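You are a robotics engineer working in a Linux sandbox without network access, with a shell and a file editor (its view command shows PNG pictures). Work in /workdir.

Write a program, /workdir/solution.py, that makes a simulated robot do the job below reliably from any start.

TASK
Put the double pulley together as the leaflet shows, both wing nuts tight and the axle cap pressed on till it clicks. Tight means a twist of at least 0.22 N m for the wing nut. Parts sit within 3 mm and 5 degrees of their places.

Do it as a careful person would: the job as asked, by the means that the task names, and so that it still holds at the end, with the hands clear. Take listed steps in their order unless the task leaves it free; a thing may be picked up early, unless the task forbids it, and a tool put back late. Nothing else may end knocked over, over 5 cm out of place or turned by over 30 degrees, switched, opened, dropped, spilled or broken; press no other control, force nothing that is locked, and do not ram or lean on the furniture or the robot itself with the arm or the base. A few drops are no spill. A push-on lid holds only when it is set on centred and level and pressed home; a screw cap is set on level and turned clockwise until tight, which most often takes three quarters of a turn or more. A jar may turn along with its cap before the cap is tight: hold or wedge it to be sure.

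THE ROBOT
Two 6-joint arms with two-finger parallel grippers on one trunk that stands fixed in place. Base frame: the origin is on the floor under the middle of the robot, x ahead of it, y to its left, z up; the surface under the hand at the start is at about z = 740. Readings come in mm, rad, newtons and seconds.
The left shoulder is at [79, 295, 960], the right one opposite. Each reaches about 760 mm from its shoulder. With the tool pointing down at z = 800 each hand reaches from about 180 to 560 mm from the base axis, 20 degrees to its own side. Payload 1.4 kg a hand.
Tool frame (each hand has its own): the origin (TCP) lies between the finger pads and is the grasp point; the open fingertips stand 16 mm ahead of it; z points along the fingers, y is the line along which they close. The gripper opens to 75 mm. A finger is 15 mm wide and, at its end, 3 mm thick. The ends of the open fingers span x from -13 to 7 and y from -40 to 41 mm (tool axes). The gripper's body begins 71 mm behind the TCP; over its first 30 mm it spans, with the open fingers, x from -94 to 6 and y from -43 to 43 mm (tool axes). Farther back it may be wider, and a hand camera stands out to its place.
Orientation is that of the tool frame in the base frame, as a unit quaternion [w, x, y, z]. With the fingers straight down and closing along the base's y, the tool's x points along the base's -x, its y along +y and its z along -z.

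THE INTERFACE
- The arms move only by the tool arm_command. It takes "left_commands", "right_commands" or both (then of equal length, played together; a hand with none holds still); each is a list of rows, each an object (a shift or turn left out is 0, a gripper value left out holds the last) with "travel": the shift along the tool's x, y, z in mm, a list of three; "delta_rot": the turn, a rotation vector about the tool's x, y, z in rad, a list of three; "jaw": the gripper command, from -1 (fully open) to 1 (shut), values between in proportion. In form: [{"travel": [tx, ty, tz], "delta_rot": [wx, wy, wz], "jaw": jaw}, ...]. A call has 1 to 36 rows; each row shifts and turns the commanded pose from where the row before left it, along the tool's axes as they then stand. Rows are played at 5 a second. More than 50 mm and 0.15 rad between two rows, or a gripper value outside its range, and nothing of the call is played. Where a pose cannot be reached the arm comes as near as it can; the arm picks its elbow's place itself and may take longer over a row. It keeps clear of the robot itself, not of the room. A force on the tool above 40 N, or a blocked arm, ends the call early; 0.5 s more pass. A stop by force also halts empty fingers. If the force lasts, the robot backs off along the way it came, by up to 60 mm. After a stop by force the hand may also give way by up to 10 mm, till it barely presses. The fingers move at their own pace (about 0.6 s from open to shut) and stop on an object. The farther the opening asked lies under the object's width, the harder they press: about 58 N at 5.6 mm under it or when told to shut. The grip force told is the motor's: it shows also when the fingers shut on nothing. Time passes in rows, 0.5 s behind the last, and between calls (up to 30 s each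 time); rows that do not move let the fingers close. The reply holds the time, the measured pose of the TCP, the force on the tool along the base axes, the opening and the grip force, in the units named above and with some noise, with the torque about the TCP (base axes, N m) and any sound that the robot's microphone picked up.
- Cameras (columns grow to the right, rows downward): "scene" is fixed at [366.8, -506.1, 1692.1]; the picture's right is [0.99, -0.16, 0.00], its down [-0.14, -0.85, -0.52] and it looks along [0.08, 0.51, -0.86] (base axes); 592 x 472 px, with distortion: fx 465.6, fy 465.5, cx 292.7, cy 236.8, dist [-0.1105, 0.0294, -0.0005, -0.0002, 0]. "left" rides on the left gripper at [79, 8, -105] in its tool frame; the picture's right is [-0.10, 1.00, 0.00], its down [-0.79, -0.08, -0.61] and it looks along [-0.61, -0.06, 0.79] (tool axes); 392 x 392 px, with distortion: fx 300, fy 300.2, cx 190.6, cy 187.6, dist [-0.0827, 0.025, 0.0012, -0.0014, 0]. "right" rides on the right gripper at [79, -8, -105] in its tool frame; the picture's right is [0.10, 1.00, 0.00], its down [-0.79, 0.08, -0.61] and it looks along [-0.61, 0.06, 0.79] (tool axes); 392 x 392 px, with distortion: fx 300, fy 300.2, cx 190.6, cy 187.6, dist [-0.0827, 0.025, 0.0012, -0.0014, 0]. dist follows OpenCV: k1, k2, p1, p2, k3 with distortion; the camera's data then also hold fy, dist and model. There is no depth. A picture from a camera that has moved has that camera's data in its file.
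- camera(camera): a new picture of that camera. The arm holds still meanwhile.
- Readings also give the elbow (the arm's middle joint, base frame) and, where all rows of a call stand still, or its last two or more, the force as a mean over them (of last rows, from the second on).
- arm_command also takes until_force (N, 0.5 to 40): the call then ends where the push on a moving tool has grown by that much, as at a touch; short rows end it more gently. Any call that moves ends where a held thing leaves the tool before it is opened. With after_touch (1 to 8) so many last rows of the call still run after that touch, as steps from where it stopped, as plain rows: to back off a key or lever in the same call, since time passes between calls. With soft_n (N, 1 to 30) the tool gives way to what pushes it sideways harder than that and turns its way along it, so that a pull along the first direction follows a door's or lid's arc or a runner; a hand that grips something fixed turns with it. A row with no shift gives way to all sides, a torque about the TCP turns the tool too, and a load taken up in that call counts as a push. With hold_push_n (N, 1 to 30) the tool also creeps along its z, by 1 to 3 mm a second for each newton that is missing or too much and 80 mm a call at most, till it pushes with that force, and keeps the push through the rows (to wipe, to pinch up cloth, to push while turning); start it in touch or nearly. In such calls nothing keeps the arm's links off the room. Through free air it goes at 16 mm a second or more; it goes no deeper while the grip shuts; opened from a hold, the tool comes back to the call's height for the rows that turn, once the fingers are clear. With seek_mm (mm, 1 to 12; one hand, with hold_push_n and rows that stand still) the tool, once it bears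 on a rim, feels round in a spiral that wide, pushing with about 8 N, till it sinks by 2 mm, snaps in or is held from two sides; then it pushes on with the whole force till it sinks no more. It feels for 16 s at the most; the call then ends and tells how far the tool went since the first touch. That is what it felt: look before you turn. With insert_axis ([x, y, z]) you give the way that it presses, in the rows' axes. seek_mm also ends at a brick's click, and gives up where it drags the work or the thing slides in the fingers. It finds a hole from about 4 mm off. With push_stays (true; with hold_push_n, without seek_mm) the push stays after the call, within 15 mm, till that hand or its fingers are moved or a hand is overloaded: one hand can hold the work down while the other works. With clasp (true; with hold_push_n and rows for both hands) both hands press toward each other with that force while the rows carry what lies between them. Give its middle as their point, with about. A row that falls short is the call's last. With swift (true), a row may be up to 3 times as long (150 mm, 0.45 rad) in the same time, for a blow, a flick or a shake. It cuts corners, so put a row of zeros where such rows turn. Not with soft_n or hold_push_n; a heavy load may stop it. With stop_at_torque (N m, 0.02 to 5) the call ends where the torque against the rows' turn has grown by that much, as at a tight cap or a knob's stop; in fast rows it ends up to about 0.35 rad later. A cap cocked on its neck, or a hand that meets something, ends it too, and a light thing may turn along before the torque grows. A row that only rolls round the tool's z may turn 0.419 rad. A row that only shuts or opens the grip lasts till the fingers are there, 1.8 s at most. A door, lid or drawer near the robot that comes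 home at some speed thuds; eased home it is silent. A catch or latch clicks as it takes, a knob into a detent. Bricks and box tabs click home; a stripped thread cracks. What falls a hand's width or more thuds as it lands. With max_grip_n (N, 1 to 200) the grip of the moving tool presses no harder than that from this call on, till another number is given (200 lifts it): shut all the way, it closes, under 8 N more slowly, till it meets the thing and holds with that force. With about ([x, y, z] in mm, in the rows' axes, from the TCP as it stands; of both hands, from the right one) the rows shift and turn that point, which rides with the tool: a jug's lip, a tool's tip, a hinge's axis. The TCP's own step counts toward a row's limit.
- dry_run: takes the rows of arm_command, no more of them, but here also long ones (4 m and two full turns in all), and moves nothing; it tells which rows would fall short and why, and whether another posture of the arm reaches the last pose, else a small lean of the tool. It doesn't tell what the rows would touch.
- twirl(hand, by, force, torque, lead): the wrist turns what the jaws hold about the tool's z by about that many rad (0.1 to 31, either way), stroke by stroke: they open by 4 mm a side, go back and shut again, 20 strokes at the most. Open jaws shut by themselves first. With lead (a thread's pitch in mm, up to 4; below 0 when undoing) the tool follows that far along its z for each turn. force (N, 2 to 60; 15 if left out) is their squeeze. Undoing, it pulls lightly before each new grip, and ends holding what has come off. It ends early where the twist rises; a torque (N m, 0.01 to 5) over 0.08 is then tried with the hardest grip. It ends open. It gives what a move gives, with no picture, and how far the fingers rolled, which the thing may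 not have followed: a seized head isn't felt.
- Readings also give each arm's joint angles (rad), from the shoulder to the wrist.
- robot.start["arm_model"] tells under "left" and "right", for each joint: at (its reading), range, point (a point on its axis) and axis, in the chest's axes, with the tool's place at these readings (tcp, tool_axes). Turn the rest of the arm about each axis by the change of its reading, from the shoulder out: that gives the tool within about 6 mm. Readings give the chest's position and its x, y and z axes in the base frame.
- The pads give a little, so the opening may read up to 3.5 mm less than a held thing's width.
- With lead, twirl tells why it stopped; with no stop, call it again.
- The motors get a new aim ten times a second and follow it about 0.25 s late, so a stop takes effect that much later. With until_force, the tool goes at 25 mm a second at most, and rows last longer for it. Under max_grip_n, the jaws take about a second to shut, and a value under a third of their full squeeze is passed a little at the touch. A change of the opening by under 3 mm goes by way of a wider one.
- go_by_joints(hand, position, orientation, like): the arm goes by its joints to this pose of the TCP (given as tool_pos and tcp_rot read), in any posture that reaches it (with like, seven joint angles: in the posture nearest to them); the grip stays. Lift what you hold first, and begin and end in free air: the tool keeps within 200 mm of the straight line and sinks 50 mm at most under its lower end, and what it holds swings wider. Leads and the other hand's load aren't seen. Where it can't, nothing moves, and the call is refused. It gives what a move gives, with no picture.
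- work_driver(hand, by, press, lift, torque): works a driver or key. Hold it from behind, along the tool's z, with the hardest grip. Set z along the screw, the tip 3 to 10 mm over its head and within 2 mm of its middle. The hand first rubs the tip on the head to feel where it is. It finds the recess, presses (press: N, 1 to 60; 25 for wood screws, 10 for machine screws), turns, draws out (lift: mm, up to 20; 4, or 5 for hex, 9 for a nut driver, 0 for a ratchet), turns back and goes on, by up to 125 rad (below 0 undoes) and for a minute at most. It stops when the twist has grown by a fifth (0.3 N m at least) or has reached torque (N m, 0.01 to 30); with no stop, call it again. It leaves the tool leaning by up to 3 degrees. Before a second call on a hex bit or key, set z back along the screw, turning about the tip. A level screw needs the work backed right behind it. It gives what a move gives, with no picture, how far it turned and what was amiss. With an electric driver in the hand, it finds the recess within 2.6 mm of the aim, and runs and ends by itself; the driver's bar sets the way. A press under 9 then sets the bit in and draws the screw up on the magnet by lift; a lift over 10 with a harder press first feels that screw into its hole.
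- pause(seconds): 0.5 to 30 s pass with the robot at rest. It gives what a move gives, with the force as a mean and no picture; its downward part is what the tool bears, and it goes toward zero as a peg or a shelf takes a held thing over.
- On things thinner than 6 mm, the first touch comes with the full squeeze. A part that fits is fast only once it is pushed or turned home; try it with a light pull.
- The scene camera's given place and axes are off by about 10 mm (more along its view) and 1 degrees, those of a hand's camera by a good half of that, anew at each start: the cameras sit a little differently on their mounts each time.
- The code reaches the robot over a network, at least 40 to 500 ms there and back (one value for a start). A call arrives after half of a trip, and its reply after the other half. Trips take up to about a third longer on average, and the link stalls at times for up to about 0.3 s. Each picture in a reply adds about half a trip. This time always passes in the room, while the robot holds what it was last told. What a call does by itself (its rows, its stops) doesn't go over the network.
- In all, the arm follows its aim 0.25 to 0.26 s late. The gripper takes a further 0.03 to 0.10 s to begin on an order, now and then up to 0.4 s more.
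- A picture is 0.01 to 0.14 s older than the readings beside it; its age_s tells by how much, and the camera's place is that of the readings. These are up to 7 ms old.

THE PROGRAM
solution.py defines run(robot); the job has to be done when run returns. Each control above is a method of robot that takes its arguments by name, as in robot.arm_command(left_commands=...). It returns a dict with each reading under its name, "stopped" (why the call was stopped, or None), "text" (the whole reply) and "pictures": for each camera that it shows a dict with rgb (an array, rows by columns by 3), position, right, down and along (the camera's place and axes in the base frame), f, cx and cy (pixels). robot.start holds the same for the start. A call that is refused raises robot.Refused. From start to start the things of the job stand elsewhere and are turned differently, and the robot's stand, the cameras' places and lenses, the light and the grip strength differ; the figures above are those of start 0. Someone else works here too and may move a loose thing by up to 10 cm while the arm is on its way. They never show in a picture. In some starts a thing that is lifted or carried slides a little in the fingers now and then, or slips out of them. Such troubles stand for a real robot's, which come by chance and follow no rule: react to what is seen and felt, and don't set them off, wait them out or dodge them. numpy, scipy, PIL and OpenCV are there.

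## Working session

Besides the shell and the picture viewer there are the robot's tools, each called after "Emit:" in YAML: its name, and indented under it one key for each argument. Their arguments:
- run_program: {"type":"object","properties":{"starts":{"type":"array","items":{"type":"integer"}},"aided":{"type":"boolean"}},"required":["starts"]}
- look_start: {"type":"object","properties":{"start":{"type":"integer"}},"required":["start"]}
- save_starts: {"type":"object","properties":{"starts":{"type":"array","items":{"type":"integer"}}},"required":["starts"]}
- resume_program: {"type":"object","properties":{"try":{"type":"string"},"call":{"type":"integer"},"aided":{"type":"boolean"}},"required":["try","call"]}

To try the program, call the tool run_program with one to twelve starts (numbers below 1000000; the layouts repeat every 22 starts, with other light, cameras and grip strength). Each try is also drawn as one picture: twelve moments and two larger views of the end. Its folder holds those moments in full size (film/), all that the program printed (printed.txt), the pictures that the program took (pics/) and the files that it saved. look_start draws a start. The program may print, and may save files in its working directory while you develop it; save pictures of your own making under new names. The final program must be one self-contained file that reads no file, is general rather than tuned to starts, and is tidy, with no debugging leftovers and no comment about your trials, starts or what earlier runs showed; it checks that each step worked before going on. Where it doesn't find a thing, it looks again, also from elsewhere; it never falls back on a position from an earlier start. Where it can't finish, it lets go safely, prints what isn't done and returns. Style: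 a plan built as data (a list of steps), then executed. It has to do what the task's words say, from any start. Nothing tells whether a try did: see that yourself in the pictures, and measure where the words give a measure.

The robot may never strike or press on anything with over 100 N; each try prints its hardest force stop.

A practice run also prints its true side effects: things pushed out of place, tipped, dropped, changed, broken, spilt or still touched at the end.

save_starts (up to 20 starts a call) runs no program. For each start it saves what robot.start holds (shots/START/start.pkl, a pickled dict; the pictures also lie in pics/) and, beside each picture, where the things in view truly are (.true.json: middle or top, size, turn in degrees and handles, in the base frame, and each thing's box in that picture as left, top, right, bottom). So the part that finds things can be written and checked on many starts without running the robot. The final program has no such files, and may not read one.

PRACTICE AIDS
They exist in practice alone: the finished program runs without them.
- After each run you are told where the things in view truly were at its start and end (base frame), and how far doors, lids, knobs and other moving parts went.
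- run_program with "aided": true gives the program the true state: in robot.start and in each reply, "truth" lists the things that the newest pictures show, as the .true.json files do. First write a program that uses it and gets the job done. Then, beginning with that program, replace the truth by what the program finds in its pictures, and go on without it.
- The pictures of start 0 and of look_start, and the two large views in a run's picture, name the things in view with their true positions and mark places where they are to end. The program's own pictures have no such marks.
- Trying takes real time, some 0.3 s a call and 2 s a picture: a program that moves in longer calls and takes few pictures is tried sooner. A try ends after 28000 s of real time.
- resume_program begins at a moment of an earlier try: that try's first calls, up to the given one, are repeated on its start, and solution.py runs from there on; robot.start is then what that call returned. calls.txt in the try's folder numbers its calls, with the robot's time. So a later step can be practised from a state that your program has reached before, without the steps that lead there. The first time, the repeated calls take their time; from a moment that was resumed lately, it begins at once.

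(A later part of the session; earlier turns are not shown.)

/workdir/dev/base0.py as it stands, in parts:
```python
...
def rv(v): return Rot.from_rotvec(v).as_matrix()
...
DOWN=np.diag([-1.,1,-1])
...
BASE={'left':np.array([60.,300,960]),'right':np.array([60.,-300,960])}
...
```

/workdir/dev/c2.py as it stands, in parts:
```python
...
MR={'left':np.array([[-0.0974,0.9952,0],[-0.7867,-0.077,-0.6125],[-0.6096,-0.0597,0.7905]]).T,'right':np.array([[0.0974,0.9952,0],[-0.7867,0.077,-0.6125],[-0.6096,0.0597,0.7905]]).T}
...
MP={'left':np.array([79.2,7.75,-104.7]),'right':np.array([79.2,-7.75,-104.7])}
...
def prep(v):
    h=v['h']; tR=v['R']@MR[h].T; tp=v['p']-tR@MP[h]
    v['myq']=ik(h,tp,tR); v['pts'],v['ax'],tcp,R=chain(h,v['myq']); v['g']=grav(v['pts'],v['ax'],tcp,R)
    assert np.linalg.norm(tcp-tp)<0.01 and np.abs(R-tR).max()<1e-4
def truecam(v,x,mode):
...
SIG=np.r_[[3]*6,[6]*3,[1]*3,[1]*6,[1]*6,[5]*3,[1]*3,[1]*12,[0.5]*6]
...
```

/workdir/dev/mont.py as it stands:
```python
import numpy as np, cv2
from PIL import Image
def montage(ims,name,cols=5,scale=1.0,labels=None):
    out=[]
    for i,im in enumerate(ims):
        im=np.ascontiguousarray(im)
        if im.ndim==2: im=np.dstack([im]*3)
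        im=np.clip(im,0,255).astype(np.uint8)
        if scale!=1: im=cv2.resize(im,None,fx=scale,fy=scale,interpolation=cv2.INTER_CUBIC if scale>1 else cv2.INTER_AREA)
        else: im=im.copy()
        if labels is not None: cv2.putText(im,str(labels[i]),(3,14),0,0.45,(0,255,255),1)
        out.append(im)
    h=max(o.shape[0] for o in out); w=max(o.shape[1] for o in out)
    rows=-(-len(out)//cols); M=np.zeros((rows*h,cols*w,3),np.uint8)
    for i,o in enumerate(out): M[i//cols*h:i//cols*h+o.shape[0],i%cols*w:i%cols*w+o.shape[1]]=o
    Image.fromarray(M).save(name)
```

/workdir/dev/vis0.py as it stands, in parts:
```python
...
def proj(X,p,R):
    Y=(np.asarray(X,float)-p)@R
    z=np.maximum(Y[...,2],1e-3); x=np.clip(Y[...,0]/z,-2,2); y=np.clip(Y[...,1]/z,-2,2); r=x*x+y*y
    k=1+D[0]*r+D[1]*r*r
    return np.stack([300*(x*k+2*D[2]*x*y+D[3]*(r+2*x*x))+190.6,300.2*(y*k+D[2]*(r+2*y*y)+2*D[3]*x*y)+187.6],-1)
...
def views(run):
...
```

```bash
cd /workdir; cat > dev/c4.py <<'EOF'
from c2 import *
def fit(run,mode='gd'):
    M,obs,V,am=pickle.load(open(f'tmp/obs_{run}.pkl','rb'))
    for v in V: prep(v)
    for a,b in zip(V,V[1:]): b['dir']=np.sign(b['myq']-a['myq'])
    V[0]['dir']=np.zeros(6)
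    s,V2=views(run)
    free=np.full(M.shape,0.4)
    for t in s['truth']:
        for k in range(len(M)):
            if t['name']=='wing nut' and np.hypot(*(M[k,:2]-t['centre'][:2]))<3: free[k,2]=4
            if t['name'] in('eye plate','cheek plate') and np.hypot(*(M[k,:2]-t['centre'][:2]))<60: free[k,:2]=3
    O=obs; ids=sorted({o[0] for o in O}); uv=np.array([o[2] for o in O]); vi=np.array([o[0] for o in O]); ki=np.array([o[1] for o in O])
    par=lambda x,n: x[:48] if V[n]['h']=='right' else x[48:96]
    def res(x):
        P=M+x[96:].reshape(-1,3); r=np.zeros((len(O),2))
        for n in ids:
            s=vi==n; r[s]=proj(P[ki[s]],*truecam(V[n],par(x,n),mode))-uv[s]
        return np.r_[r.ravel(),x[:96]/np.r_[SIG,SIG]*0.5,x[96:]/free.ravel()*0.5]
    s_=least_squares(res,np.zeros(96+M.size),loss='soft_l1',f_scale=1.,max_nfev=20); x=s_.x
    e=np.linalg.norm(s_.fun[:2*len(O)].reshape(-1,2),axis=1); print(run,np.median(e),np.percentile(e,90))
    for y in(x[:48],x[48:96]): print('dq',y[:6],'mount',y[6:12],'g',y[12:18],'d',y[42:48])
    P=M+x[96:].reshape(-1,3); print(np.c_[M,P-M])
    for n,v in enumerate(V): V2[n]['p0'],V2[n]['R0']=v['p'],v['R']; V2[n]['p'],V2[n]['R']=truecam(v,par(x,n),mode)
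    pickle.dump((s['truth'],P,V2),open(f'tmp/cal_{run}.pkl','wb'))
for r in sys.argv[1:]: fit(r)
EOF
time python3 dev/c4.py 005_start1 005_start16 005_start8
```

```text
005_start1 0.7337711026671332 1.6623295056617287
dq [-1.47  2.05 -0.91  3.39  1.7  -0.66] mount [ 0.36 -0.92  4.33  0.    0.33  0.16] g [-0.   -0.13 -0.09  0.63 -0.54  0.  ] d [-0.11 -0.04 -0.01 -0.04 -0.03  0.05]
dq [ 2.17  1.67 -0.24  4.41 -1.28 -1.66] mount [-2.83  3.13  0.43 -0.14  0.32  0.22] g [ 0.   -0.02 -0.21  0.66 -0.35  0.  ] d [-0.12  0.07  0.12  0.03 -0.12 -0.03]
[[ 360.    -68.    753.     -5.07    1.82    0.59]
 [ 548.08  388.68  762.    -19.5    10.99   -0.  ]
 [ 566.    342.    762.    -17.68   11.02   -0.33]
 [ 583.92  295.32  762.    -16.2    11.44   -0.17]
 [ 451.05  346.54  762.    -16.46    6.49   -0.02]
 [ 468.97  299.87  762.    -14.53    6.36   -0.16]
 [ 486.89  253.19  762.    -12.47    6.36   -0.59]
 [ 426.     -8.    754.     -3.86    2.83    1.2 ]
 [ 526.    -82.    754.     -1.8    -0.99    1.13]
 [ 468.   -173.    757.     -4.98   -2.84   -0.59]
 [ 420.    -83.    754.     -4.85    1.06    0.42]
 [ 404.   -260.    758.     -7.59   -3.67   -2.11]
 [ 632.    -40.    752.     -0.42   -1.27    7.12]
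 [ 507.   -399.    752.     -7.92   -8.53   -3.  ]]
005_start16 0.6373773507242365 1.3184179467969455
dq [-0.4   0.64 -0.3   0.59 -0.14  0.27] mount [-2.26 -4.47  2.81  0.61  0.06  0.26] g [ 0.   -0.03  0.07  0.04 -0.13  0.  ] d [-0.14  0.03  0.04 -0.03  0.01  0.05]
dq [ 1.1   0.53  0.68  0.35 -0.75 -3.82] mount [-1.    5.47 -4.38 -0.45  0.82  0.22] g [-0.   -0.03 -0.06  0.25 -0.79 -0.  ] d [-0.09  0.01  0.02 -0.01 -0.07 -0.04]
[[ 651.    105.    753.     -0.2     1.74   -0.36]
 [ 543.38  383.82  762.     -5.59    4.5    -0.14]
 [ 558.    336.    762.     -4.89    3.94   -0.28]
 [ 572.62  288.18  762.     -4.78    3.49   -0.15]
 [ 443.99  349.56  762.     -4.95    1.99   -0.14]
 [ 458.61  301.74  762.     -4.51    1.29   -0.3 ]
 [ 473.23  253.93  762.     -4.37    0.92   -0.25]
 [ 573.     77.    754.     -1.64    1.26    0.03]
 [ 460.    -52.    754.     -2.66    0.08    2.05]
 [ 425.   -294.    757.     -3.8    -2.36    0.17]
 [ 501.   -203.    758.     -3.1    -2.13    0.26]
 [ 523.   -403.    754.     -3.66   -3.44    0.22]
 [ 467.    109.    752.     -3.19    0.87   -0.22]
 [ 576.      1.    752.     -0.47   -0.28   -0.44]]
005_start8 0.8410758626147573 3.2435060124379533
dq [-0.   -4.27  2.58 -2.44  1.8  -1.63] mount [ 6.98  4.93  0.09  0.81 -0.13 -0.86] g [-0.    0.26 -0.15  1.01 -0.3  -0.  ] d [ 0.11 -0.15 -0.02  0.11 -0.16 -0.4 ]
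dq [0.09 1.97 0.3  0.73 1.4  1.53] mount [ 5.14  4.33  0.1   0.01 -0.14 -0.25] g [-0.   -0.1  -0.05  0.01 -2.1   0.  ] d [-0.13  0.01  0.03  0.02 -0.04 -0.07]
[[ 344.   -112.    753.      1.06    0.31    2.14]
 [ 535.9   382.51  762.     -4.81    8.06   -0.19]
 [ 548.    334.    762.     -3.88    7.43   -0.57]
 [ 560.1   285.49  762.     -2.9     7.09   -0.29]
 [ 435.23  352.18  762.     -5.12    5.23   -0.82]
 [ 447.33  303.66  762.     -4.01    4.39   -0.91]
 [ 459.43  255.15  762.     -3.12    3.77   -0.89]
 [ 502.      3.    754.     -0.4     1.02    1.77]
 [ 510.    -81.    754.      1.37   -0.3     1.61]
 [ 617.   -347.    757.     -0.02    0.75   -0.16]
 [ 328.     20.    754.     -3.42   -1.23    0.87]
 [ 512.   -242.    758.      0.04    0.72   -0.18]
 [ 518.     61.    752.     -0.05    1.59   -0.79]
 [ 332.   -240.    752.     -0.02    1.06    3.26]]
real	0m59.001s
user	1m3.755s
sys	0m0.472s
```

```bash
cd /workdir; cat > dev/c5.py <<'EOF'
from c2 import *
from c1 import marks
np.set_printoptions(precision=2,suppress=True,linewidth=250)
def rot(ax,a):
    c,s=np.cos(a),np.sin(a); R=np.zeros(a.shape+(3,3)); i,j,k=ax,(ax+1)%3,(ax+2)%3
    R[...,i,i]=1; R[...,j,j]=c; R[...,k,k]=c; R[...,k,j]=s; R[...,j,k]=-s; return R
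G=dict(dq=(6,3),mp=(3,6),mr=(3,1),g=(6,0.5),bt=(3,10),br=(2,1),d=(6,0.3),ln=(6,3),f=(3,3),tw=(4,1),sc=(12,1))
def unpack(x):
    o={};i=0
    for k,(n,s) in G.items(): o[k]=x[i:i+n]*s; i+=n
    return o
NP=sum(n for n,s in G.values())
def cams(h,Q,g,d,o):
    q=Q+np.radians(o['dq']+o['g']*g+o['d']*d+o['sc'][:6]*np.sin(Q)+o['sc'][6:]*np.cos(Q)); L=o['ln']; tw=np.radians(o['tw'])
    Rb=rv(np.radians([*o['br'],0]))
    R=Rb@rot(2,q[:,0]); p=BASE[h]+o['bt']+R@[20+L[0],L[4],0]
    R=R@rv([tw[0],0,0])@rot(1,q[:,1]); p=p+R@[0,0,264+L[1]]
    R=R@rv([tw[1],0,tw[2]])@rot(1,q[:,2]); p=p+R@[-60,0,245+L[2]]
    R=R@rot(1,q[:,3]-np.pi); p=p+R@[L[5],0,-74-L[3]]
    R=R@rot(0,q[:,4])@rv([0,tw[3],0])@DOWN@rot(2,q[:,5]); tcp=p+R@[44,0,166.3]
    return tcp+R@(MP[h]+o['mp']),R@rv(np.radians(o['mr']))@MR[h],tcp,R
def load(run):
    M,obs,V,am=pickle.load(open(f'tmp/obs_{run}.pkl','rb'))
    for v in V: prep(v)
    for a,b in zip(V,V[1:]): b['dir']=np.sign(b['myq']-a['myq'])
    V[0]['dir']=np.zeros(6)
    truth=pickle.load(open(f'tmp/cal_{run}.pkl','rb'))[0]
    free=np.full(M.shape,0.35)
    for t in truth:
        for k in range(len(M)):
            if t['name']=='wing nut' and np.hypot(*(M[k,:2]-t['centre'][:2]))<3: free[k,2]=3
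            if t['name'] in('eye plate','cheek plate') and np.hypot(*(M[k,:2]-t['centre'][:2]))<60:
                free[k,:2]=0.6
                if t['name']=='eye plate': M[k,:2]+=2.5*np.array([np.cos(np.radians(t['yaw'])),np.sin(np.radians(t['yaw']))])
    return M,free,obs,V
def fit(run,h,use,data):
    M,free,obs,V=data
    O=[o for o in obs if V[o[0]]['h']==h]; uv=np.array([o[2] for o in O]); ki=np.array([o[1] for o in O])
    Q,g,d=[np.array([V[o[0]][k] for o in O]) for k in('myq','g','dir')]
    mask=np.concatenate([[k in use]*n for k,(n,s) in G.items()])
    def err(x):
        o=unpack(x[:NP]*mask); P=M+x[NP:].reshape(-1,3)*free
        p,R,_,_=cams(h,Q,g,d,o); Y=np.einsum('ni,nij->nj',P[ki]-p,R)
        u=proj(Y,np.zeros(3),np.eye(3)); return (u-190)*(1+o['f'][0]/300)+190+o['f'][1:]-uv
    x=np.zeros(NP+M.size); w=np.ones(len(O))*0.3
    for it in range(12):
        f=lambda x: np.r_[(err(x)*w[:,None]).ravel()/0.4,x]
        r=f(x); J=np.array([(f(x+e*1e-4)-r)/1e-4 for e in np.eye(len(x))]).T
        x=x-np.linalg.solve(J.T@J,J.T@r); e=np.linalg.norm(err(x),axis=1); s=max(0.8,6-it); w=1/np.sqrt(1+(e/s)**2)
    o=unpack(x[:NP]*mask)
    _,_,t1,R1=cams(h,Q,g,d,o); _,_,t0,R0=cams(h,Q,g,d,unpack(np.zeros(NP)))
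    print(run,h[0],'med %.2f p90 %.2f cost %.0f'%(np.median(e),np.percentile(e,90),np.sum(np.log1p((e/0.8)**2))*4+x@x),*[f'{k}{o[k]}' for k in use],'tcp err',(t1-t0).mean(0),(t1-t0).std(0))
    return o,err(x),O,M+x[NP:].reshape(-1,3)*free
if __name__=='__main__':
  for run in('005_start1','005_start16','005_start8'):
    data=load(run)
    for h in('right','left'):
        for extra in sys.argv[1].split(','):
            fit(run,h,['dq','mp','mr','d']+[e for e in extra.split('+') if e],data)
EOF
time python3 dev/c5.py ,g,bt,g+bt,ln,f,tw,br,sc
```

```text
005_start1 r med 2.92 p90 6.18 cost 1224 dq[-1.27  1.81 -0.62  1.57  1.59 -0.94] mp[-6.21 -2.63 -7.04] mr[-0.95  0.81  0.08] d[-0.24 -0.11 -0.03 -0.04  0.2  -0.02] tcp err [-3.84 -6.2  -8.75] [2.49 2.86 1.78]
005_start1 r med 2.38 p90 5.83 cost 1109 dq[-1.32  5.13 -3.38  4.11  1.67 -0.95] mp[-3.84 -0.56  0.37] mr[-0.57  0.03 -0.06] d[-0.27 -0.14 -0.06 -0.12  0.17  0.04] g[ 0.   -0.21 -0.07  0.8  -0.48  0.  ] tcp err [-1.27 -5.6  -5.09] [2.35 2.72 1.91]
005_start1 r med 0.57 p90 1.34 cost 308 dq[-0.29  1.56 -0.81  3.96  1.6  -0.33] mp[-4.82  1.49 -1.18] mr[-0.16  0.24 -0.11] d[-0.11 -0.04 -0.01 -0.01  0.    0.05] bt[16.07 -2.53 -1.99] tcp err [ 2.07 -4.86 -7.36] [1.39 4.75 2.38]
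005_start1 r med 0.53 p90 1.18 cost 262 dq[-0.4  -0.02  0.06  4.38  1.69 -0.45] mp[-4.77  1.63  4.67] mr[-0.12  0.17 -0.13] d[-0.11 -0.08 -0.03 -0.02 -0.03  0.05] g[ 0.    0.07 -0.17  0.9   0.8   0.  ] bt[16.39 -2.3  -2.75] tcp err [ 1.68 -5.43 -2.29] [1.46 5.01 2.11]
005_start1 r med 1.45 p90 3.42 cost 1050 dq[-1.38  1.91 -1.66  4.51  1.49 -0.49] mp[-2.2   0.46  1.22] mr[-0.32  0.06 -0.07] d[-0.22 -0.06 -0.03 -0.05  0.08 -0.03] ln[ 2.13  6.    5.67 -0.88  0.38  0.95] tcp err [ 0.51 -5.22 -1.27] [2.53 1.87 2.62]
005_start1 r med 2.78 p90 6.06 cost 1201 dq[-1.32  2.09 -0.81  1.62  1.64 -0.99] mp[-9.2  -1.91 -2.61] mr[-0.93  0.65  0.04] d[-0.24 -0.12 -0.04 -0.08  0.18  0.01] f[-7.23  0.33  0.05] tcp err [-3.48 -6.25 -9.82] [2.54 2.81 1.98]
005_start1 r med 2.43 p90 5.44 cost 1179 dq[-1.5   1.98 -1.05 -1.58 -0.11 -0.52] mp[-2.94 -1.91 -3.24] mr[-0.9  -0.02  0.07] d[-0.25 -0.16 -0.08 -0.07  0.16  0.  ] tw[0.94 0.12 0.84 4.37] tcp err [-1.68 -5.13 -7.47] [2.19 2.65 1.95]
005_start1 r med 1.28 p90 3.55 cost 711 dq[-0.52  5.42 -1.14  1.99  1.4  -0.42] mp[-7.6   0.28 -1.18] mr[-0.43  0.94 -0.04] d[-0.09 -0.16 -0.01  0.04 -0.04  0.01] br[-0.07 -3.91] tcp err [-3.6  -3.48 -6.1 ] [1.52 3.65 3.51]
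005_start1 r med 0.68 p90 1.75 cost 521 dq[-0.76  5.38 -5.23  5.11  1.61 -0.55] mp[-5.2   1.05 -0.36] mr[-0.23  0.23 -0.1 ] d[-0.08 -0.03 -0.01 -0.06 -0.01  0.09] sc[-2.16 -1.87  0.48 -0.46  0.35 -0.17  0.23 -0.08 -0.1   0.14 -0.02  0.27] tcp err [ 0.58 -4.05 -7.3 ] [3.47 4.66 2.27]
005_start1 l med 4.25 p90 10.86 cost 805 dq[ 1.21  3.17 -3.96  4.61 -1.26 -0.54] mp[-3.11 -2.57 -4.36] mr[-0.47  0.24  0.08] d[-0.54  0.67  0.54 -0.28  0.25 -0.59] tcp err [-1.72  4.39 -4.64] [3.31 4.58 4.93]
005_start1 l med 2.77 p90 9.68 cost 757 dq[ 1.79  0.99 -4.    4.74 -1.97 -0.17] mp[-6.52 -6.25  4.76] mr[-1.58  0.89  0.33] d[-0.47  0.57  0.51 -0.09  0.08 -0.37] g[ 0.    0.07  0.13  2.44 -1.09  0.  ] tcp err [-2.88  6.73  3.55] [3.86 4.95 3.88]
005_start1 l med 0.54 p90 1.42 cost 207 dq[-0.04  2.35 -0.61  4.14 -1.54 -1.7 ] mp[-4.12 -3.52 -3.77] mr[-0.48 -0.1   0.01] d[-0.11  0.02  0.06 -0.03 -0.05 -0.11] bt[21.36  8.58  3.86] tcp err [ 3.94  6.7  -6.91] [1.92 6.29 3.47]
005_start1 l med 0.56 p90 1.19 cost 177 dq[-0.08 -0.62  0.82  4.46 -1.49 -1.69] mp[-4.29 -3.54 -1.51] mr[-0.52 -0.07  0.01] d[-0.12  0.06  0.11 -0.   -0.08 -0.14] g[ 0.    0.13 -0.18  0.57  0.37  0.  ] bt[21.49  8.51 -3.67] tcp err [ 2.44  6.75 -5.17] [1.94 6.71 2.94]
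005_start1 l med 1.92 p90 11.40 cost 752 dq[ 1.92  4.89 -3.14  3.83 -1.45 -0.42] mp[-2.15 -4.39  2.87] mr[-1.03  0.25  0.21] d[-0.37  0.48  0.41 -0.06 -0.04 -0.29] ln[  2.19   9.71  -0.04 -16.41  -4.66  -1.04] tcp err [2.35 3.44 4.1 ] [3.61 3.35 6.95]
005_start1 l med 4.28 p90 9.88 cost 807 dq[ 1.33  2.87 -3.88  4.73 -1.4  -0.7 ] mp[-5.05 -6.23 -2.92] mr[-0.91 -0.09  0.27] d[-0.56  0.65  0.49 -0.28  0.28 -0.57] f[-1.48 -2.22  3.49] tcp err [-2.05  4.75 -2.89] [3.32 4.8  4.74]
005_start1 l med 2.24 p90 10.06 cost 735 dq[ 0.73  2.99 -3.69  3.02 -5.22 -0.11] mp[-0.83 -2.38 -2.02] mr[-0.38 -0.22  0.13] d[-0.3   0.08  0.09 -0.36  0.35 -0.19] tw[ 4.6  -0.66  1.    1.82] tcp err [-1.56  2.66 -3.58] [2.61 4.68 2.83]
005_start1 l med 1.73 p90 5.45 cost 535 dq[ 0.66  6.09 -1.65  2.48 -0.94 -0.99] mp[-4.36  0.57 -3.27] mr[ 0.78  0.3  -0.16] d[-0.07 -0.31 -0.17 -0.19 -0.06 -0.23] br[-0.05 -4.11] tcp err [-3.38  3.63 -6.01] [1.92 4.7  3.89]
005_start1 l med 1.22 p90 5.26 cost 542 dq[ 1.65  6.71 -5.64  6.81 -1.31 -1.06] mp[-4.08 -1.9  -4.85] mr[-0.17  0.4  -0.02] d[-0.12  0.28  0.32  0.11 -0.13 -0.47] sc[-1.73 -2.29 -1.4  -1.22  1.25  0.88 -0.92 -0.25  0.34  2.    0.28  0.08] tcp err [ 1.76  4.68 -5.28] [3.57 5.81 3.7 ]
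005_start16 r med 1.10 p90 2.64 cost 441 dq[-0.23  1.02 -0.19  0.04 -0.18  0.34] mp[ 0.7  -2.54  2.4 ] mr[-0.2   0.63  0.19] d[-0.19 -0.07  0.02 -0.01  0.07  0.02] tcp err [-0.12 -1.86 -5.95] [1.15 1.39 0.83]
005_start16 r med 1.02 p90 2.73 cost 414 dq[-0.24  1.82 -1.68  0.35 -0.15  0.27] mp[ 0.97 -2.7   3.49] mr[-0.26  0.54  0.19] d[-0.2  -0.04  0.01 -0.04  0.05  0.04] g[ 0.   -0.07  0.25 -0.04  0.12  0.  ] tcp err [ 0.23 -1.88 -5.41] [1.04 1.38 0.63]
005_start16 r med 0.52 p90 1.08 cost 160 dq[-0.11  0.99  0.23  0.71 -0.03  0.34] mp[ 0.69 -2.41  3.27] mr[-0.18  0.75  0.18] d[-0.11 -0.01  0.01 -0.01 -0.    0.07] bt[ 8.41 -0.14  2.6 ] tcp err [ 3.28 -1.93 -4.85] [1.19 1.84 1.21]
005_start16 r med 0.44 p90 1.02 cost 136 dq[-0.04 -1.52  1.07  0.86 -0.07  0.35] mp[ 0.34 -2.36  4.55] mr[-0.18  0.79  0.18] d[-0.11 -0.04 -0.   -0.01 -0.01  0.04] g[ 0.    0.1  -0.02  0.12  0.44  0.  ] bt[ 9.12 -0.21 -4.18] tcp err [ 1.98 -2.13 -4.19] [1.26 2.36 0.7 ]
005_start16 r med 0.81 p90 2.56 cost 389 dq[-0.46  1.29 -0.13  0.68 -0.25  0.18] mp[ 1.75 -2.76  2.05] mr[-0.26  0.47  0.18] d[-0.19 -0.08 -0.03 -0.02  0.08  0.  ] ln[ 4.56  2.32 -0.91  0.22  1.97  0.34] tcp err [ 1.83 -1.34 -5.99] [1.19 1.24 1.61]
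005_start16 r med 1.17 p90 2.66 cost 438 dq[-0.23  1.05 -0.18  0.01 -0.17  0.28] mp[ 0.18 -2.63  2.14] mr[-0.29  0.35  0.19] d[-0.19 -0.07  0.02 -0.01  0.07  0.01] f[-0.89  0.12  2.07] tcp err [-0.07 -1.89 -6.21] [1.16 1.41 0.85]
005_start16 r med 1.08 p90 2.44 cost 411 dq[ 0.11  0.95 -0.02 -1.74 -1.38  0.42] mp[ 0.83 -2.59  1.99] mr[-0.22  0.66  0.2 ] d[-0.2  -0.06  0.   -0.01  0.06  0.03] tw[ 0.95  0.35 -0.15  2.02] tcp err [ 0.6  -1.54 -6.13] [1.2  1.37 0.93]
005_start16 r med 0.65 p90 1.87 cost 231 dq[-0.16  2.92  0.01 -0.14 -0.11  0.38] mp[-0.2  -2.29  3.8 ] mr[-0.14  0.93  0.18] d[-0.11 -0.11 -0.02  0.   -0.02 -0.05] br[ 0.22 -2.18] tcp err [-0.01 -1.68 -4.83] [1.05 1.56 1.41]
005_start16 r med 0.46 p90 1.29 cost 184 dq[ 0.06  2.64 -2.85  0.91 -0.29  0.29] mp[ 0.55 -2.07  4.13] mr[-0.05  0.73  0.15] d[-0.1   0.04  0.05 -0.02  0.02  0.01] sc[-1.11 -0.61  0.45  0.64 -0.24 -0.02 -0.09 -0.11 -0.21  0.89  0.21  0.09] tcp err [ 2.29 -1.52 -4.51] [1.55 1.86 1.18]
005_start16 l med 0.96 p90 1.96 cost 711 dq[ 1.02  0.09  0.59 -0.05 -0.82 -3.82] mp[-2.28 -1.74 -6.51] mr[-0.88 -0.37 -0.33] d[-0.12 -0.02 -0.   -0.07 -0.06 -0.13] tcp err [-1.98  3.04 -2.84] [2.8  1.98 0.48]
005_start16 l med 0.69 p90 1.84 cost 608 dq[ 1.    1.94 -0.09  0.67 -0.78 -3.73] mp[-1.89 -1.43 -8.37] mr[-0.8  -0.44 -0.34] d[-0.13  0.05  0.02 -0.03 -0.05 -0.06] g[ 0.   -0.09 -0.12  0.3  -1.17  0.  ] tcp err [-0.35  2.76 -4.21] [2.59 1.77 0.52]
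005_start16 l med 0.48 p90 1.00 cost 227 dq[ 0.54  0.72  0.14  1.09 -0.77 -3.87] mp[-2.01 -1.34 -6.55] mr[-0.78 -0.68 -0.36] d[-0.09 -0.01 -0.   -0.04 -0.04 -0.03] bt[9.1  1.12 0.46] tcp err [ 3.15  2.12 -4.18] [2.33 2.41 1.1 ]
005_start16 l med 0.44 p90 0.87 cost 198 dq[ 0.54 -1.09  1.04  1.41 -0.78 -3.85] mp[-2.54 -1.25 -6.06] mr[-0.75 -0.59 -0.36] d[-0.09 -0.03 -0.   -0.03 -0.04 -0.02] g[ 0.    0.08 -0.12  0.38  0.14  0.  ] bt[10.02  0.85 -5.14] tcp err [ 2.54  2.2  -4.37] [2.4  2.8  0.86]
005_start16 l med 0.59 p90 1.45 cost 517 dq[ 1.22  0.66 -0.2   1.31 -0.54 -3.62] mp[-0.92 -0.76 -4.35] mr[-0.64 -0.55 -0.36] d[-0.12  0.01 -0.   -0.05 -0.04 -0.03] ln[ 1.12  3.24  3.21 -2.62 -3.12 -0.08] tcp err [0.9  1.51 0.71] [2.71 1.7  1.14]
005_start16 l med 0.88 p90 1.87 cost 700 dq[ 1.01  0.05  0.66 -0.08 -0.79 -3.71] mp[-1.44 -2.93 -8.11] mr[-0.62 -0.97 -0.24] d[-0.12 -0.01  0.   -0.07 -0.05 -0.11] f[ 1.35 -2.5   3.82] tcp err [-2.07  3.16 -2.83] [2.78 1.99 0.47]
005_start16 l med 0.82 p90 2.28 cost 650 dq[ 0.61  0.35  0.51 -1.46 -0.33 -3.94] mp[-1.95 -1.27 -7.82] mr[-0.74 -0.48 -0.37] d[-0.1  -0.02  0.   -0.05 -0.09 -0.11] tw[-0.13 -0.28  0.23  1.66] tcp err [-1.15  2.02 -4.01] [2.64 1.92 0.44]
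005_start16 l med 0.66 p90 1.65 cost 385 dq[ 0.83  2.74  0.4  -0.4  -0.9  -3.84] mp[-3.27 -1.89 -7.76] mr[-0.88 -0.3  -0.33] d[-0.09 -0.1  -0.03 -0.04 -0.05 -0.12] br[-0.15 -2.1 ] tcp err [-0.65  1.95 -5.63] [2.57 2.22 1.35]
005_start16 l med 0.48 p90 1.08 cost 288 dq[ 0.29  2.31 -1.21 -0.67 -1.51 -3.81] mp[-2.81 -1.31 -9.51] mr[-0.74 -0.51 -0.36] d[-0.09 -0.    0.   -0.04 -0.05 -0.08] sc[-1.13 -0.86 -0.05  1.21  0.57  0.04  0.3   0.17  0.01  0.74  0.79 -0.01] tcp err [ 1.51  1.56 -7.36] [2.64 2.52 0.91]
005_start8 r med 2.62 p90 11.20 cost 540 dq[-0.   -0.05 -0.6  -0.63  1.91 -1.45] mp[ 1.62 12.63 -1.31] mr[ 2.21 -0.62 -0.92] d[ 0.12  0.04  0.01 -0.01 -0.06  0.14] tcp err [4.23 5.97 2.73] [2.25 1.67 1.53]
005_start8 r med 1.99 p90 10.50 cost 497 dq[ 0.17 -5.95  4.   -2.48  1.49 -1.64] mp[-1.17  8.86  1.49] mr[ 1.12 -0.03 -0.71] d[ 0.07 -0.19 -0.07  0.1  -0.15 -0.09] g[ 0.    0.38 -0.37  0.47 -0.1   0.  ] tcp err [0.85 5.14 6.37] [1.98 1.18 2.31]
005_start8 r med 0.51 p90 1.22 cost 217 dq[-0.66  1.14 -1.41 -3.4   2.53 -2.99] mp[ 0.35  3.82 -4.49] mr[-0.26 -0.46 -0.56] d[-0.09 -0.05 -0.04 -0.01 -0.01 -0.02] bt[-18.73  -2.44  -0.79] tcp err [-0.25  3.35 -2.8 ] [2.86 4.04 2.96]
005_start8 r med 0.48 p90 1.20 cost 210 dq[-0.64 -0.12 -0.13 -3.1   2.46 -3.01] mp[ 0.08  3.68 -3.86] mr[-0.29 -0.41 -0.56] d[-0.09 -0.06 -0.04 -0.01 -0.02 -0.  ] g[ 0.    0.07 -0.25  0.31  0.11  0.  ] bt[-18.26  -2.07  -3.95] tcp err [-0.73  3.42 -2.13] [2.75 3.84 3.02]
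005_start8 r med 1.41 p90 8.27 cost 455 dq[ 0.38 -0.22 -0.44 -4.01  1.72 -2.18] mp[-4.16  2.62 -2.11] mr[-0.59  0.73 -0.38] d[ 0.12  0.16  0.14  0.03 -0.14 -0.06] ln[-8.6  -3.28 -4.42 -0.82 -2.6  -6.32] tcp err [-2.44  3.55  2.64] [2.79 1.1  2.4 ]
005_start8 r med 2.59 p90 11.25 cost 541 dq[-0.   -0.16 -0.47 -0.71  1.9  -1.69] mp[ 0.98 13.36 -0.28] mr[ 1.81 -0.59 -0.99] d[ 0.1   0.08  0.02 -0.   -0.08  0.05] f[-0.65  2.86  0.36] tcp err [4.14 5.82 2.85] [2.28 1.61 1.54]
005_start8 r med 2.20 p90 10.24 cost 543 dq[ 0.55  0.05 -0.52  1.17  2.46 -1.77] mp[-1.78  9.82 -4.19] mr[ 1.43  0.23 -0.77] d[ 0.15  0.17  0.09 -0.   -0.06 -0.13] tw[-0.37  0.1  -0.81 -2.41] tcp err [3.12 5.87 1.29] [2.25 1.77 1.45]
005_start8 r med 1.44 p90 5.80 cost 456 dq[-0.43 -4.24 -0.47 -1.08  2.88 -2.54] mp[ 2.37  8.52 -4.17] mr[ 0.98 -0.99 -0.8 ] d[-0.07  0.18  0.17  0.13  0.01 -0.06] br[-1.65  4.43] tcp err [ 5.12  4.76 -1.97] [2.42 2.33 2.51]
005_start8 r med 0.86 p90 3.06 cost 350 dq[-0.62 -3.44  6.28 -7.06  2.35 -2.76] mp[ 0.38  5.   -3.28] mr[ 0.01 -0.46 -0.61] d[-0.12 -0.24 -0.15  0.05 -0.06 -0.01] sc[ 2.25  1.29 -1.55  1.38 -0.14  0.27 -0.4  -0.32  0.76  0.79  0.23 -0.4 ] tcp err [ 0.67  3.17 -1.3 ] [2.92 3.39 3.11]
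005_start8 l med 1.86 p90 4.45 cost 1060 dq[-0.29  0.89  0.26  0.31  1.47  1.26] mp[-4.35  2.11 -0.74] mr[-0.35 -0.1  -0.  ] d[-0.29  0.06  0.07 -0.01  0.05 -0.29] tcp err [-2.7   3.53 -6.64] [2.   2.53 1.52]
005_start8 l med 1.27 p90 3.56 cost 959 dq[-0.34  2.97 -1.29  1.87  1.54  1.37] mp[-5.03  3.06  0.96] mr[-0.16  0.01 -0.05] d[-0.29  0.13  0.09  0.02  0.02 -0.06] g[ 0.   -0.13 -0.07  0.65 -0.61  0.  ] tcp err [-1.16  3.16 -4.39] [1.61 2.33 1.61]
005_start8 l med 0.53 p90 1.13 cost 284 dq[-0.62  1.11 -0.12  2.15  1.32  1.52] mp[-4.92  4.42  0.96] mr[ 0.18 -0.22 -0.11] d[-0.11 -0.02 -0.01 -0.03 -0.03 -0.02] bt[11.69 -0.66 -0.13] tcp err [ 2.7  2.3 -5.8] [1.63 3.43 2.03]
005_start8 l med 0.40 p90 0.90 cost 201 dq[-0.65 -1.68  1.21  2.52  1.33  1.51] mp[-5.62  4.37  2.27] mr[ 0.17 -0.1  -0.11] d[-0.11 -0.05 -0.01 -0.03 -0.04 -0.03] g[ 0.    0.13 -0.15  0.5   0.25  0.  ] bt[12.91 -0.99 -7.45] tcp err [ 1.65  2.36 -5.22] [1.83 4.09 1.68]
005_start8 l med 1.10 p90 3.13 cost 874 dq[ 0.2   1.12 -0.12  1.83  1.97  2.11] mp[-3.95  6.05  6.18] mr[ 0.61 -0.11 -0.14] d[-0.22  0.03 -0.   -0.04 -0.1  -0.12] ln[ 6.61  2.38  2.12 -6.01 -6.46 -1.56] tcp err [0.35 1.42 0.91] [2.06 1.81 2.41]
005_start8 l med 1.74 p90 4.53 cost 1052 dq[-0.28  0.99  0.17  0.35  1.45  1.12] mp[-4.79  2.97 -1.93] mr[-0.59 -0.61 -0.07] d[-0.3   0.04  0.05 -0.02  0.06 -0.31] f[0.03 2.6  3.48] tcp err [-2.6   3.44 -6.92] [1.92 2.51 1.52]
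005_start8 l med 1.38 p90 4.46 cost 955 dq[ 0.12  1.25 -0.12 -1.84  1.79  1.66] mp[-4.31  3.84 -0.82] mr[ 0.07 -0.29 -0.06] d[-0.17 -0.06 -0.01 -0.04 -0.1  -0.25] tw[ 0.54 -0.39 -0.74  3.02] tcp err [-1.27  2.86 -6.96] [1.85 2.17 1.51]
005_start8 l med 0.79 p90 2.22 cost 458 dq[-0.42  4.33 -0.02  0.21  1.27  1.66] mp[-7.38  4.78 -2.15] mr[ 0.29  0.47 -0.13] d[-0.11 -0.13 -0.02 -0.01 -0.03 -0.17] br[-0.58 -2.97] tcp err [-1.67  2.66 -8.07] [1.8  2.92 2.05]
005_start8 l med 0.49 p90 1.65 cost 348 dq[-1.12  3.34 -2.62  1.31  0.98  1.51] mp[-6.39  4.37 -1.49] mr[ 0.23  0.09 -0.12] d[-0.12 -0.    0.01 -0.01 -0.04 -0.01] sc[-1.63 -1.02  0.02  0.71  0.51 -0.1   0.3   0.27 -0.08  0.71  0.49  0.09] tcp err [ 1.02  2.15 -8.11] [2.   3.67 1.92]
real	0m26.097s
user	0m25.975s
sys	0m0.183s
```

```bash
cd /workdir; cat > dev/z1.py <<'EOF'
from vis0 import *
s,V=views('004_start0')
ims=[V[9]['rgb'][120:230,80:190],V[9]['rgb'][105:215,240:350],V[7]['rgb'][115:225,145:255]]
s,W=views('005_start16')
ims+=[W[3]['rgb'][120:230,60:170],W[3]['rgb'][130:240,230:340],W[0]['rgb'][125:235,140:250]]
ims=[(np.asarray(i)/255.)**0.5*255 for i in ims]
montage(ims,'tmp/a.png',3,5)
ims=[V[3]['rgb'][70:200,55:185],V[3]['rgb'][70:200,190:320],V[3]['rgb'][100:230,262:392],V[10]['rgb'][0:130,30:160],V[10]['rgb'][20:150,165:295],V[12]['rgb'][90:220,150:280]]
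montage(ims,'tmp/b.png',3,4.5)
EOF
python3 dev/z1.py
```

```text
(no output)
```

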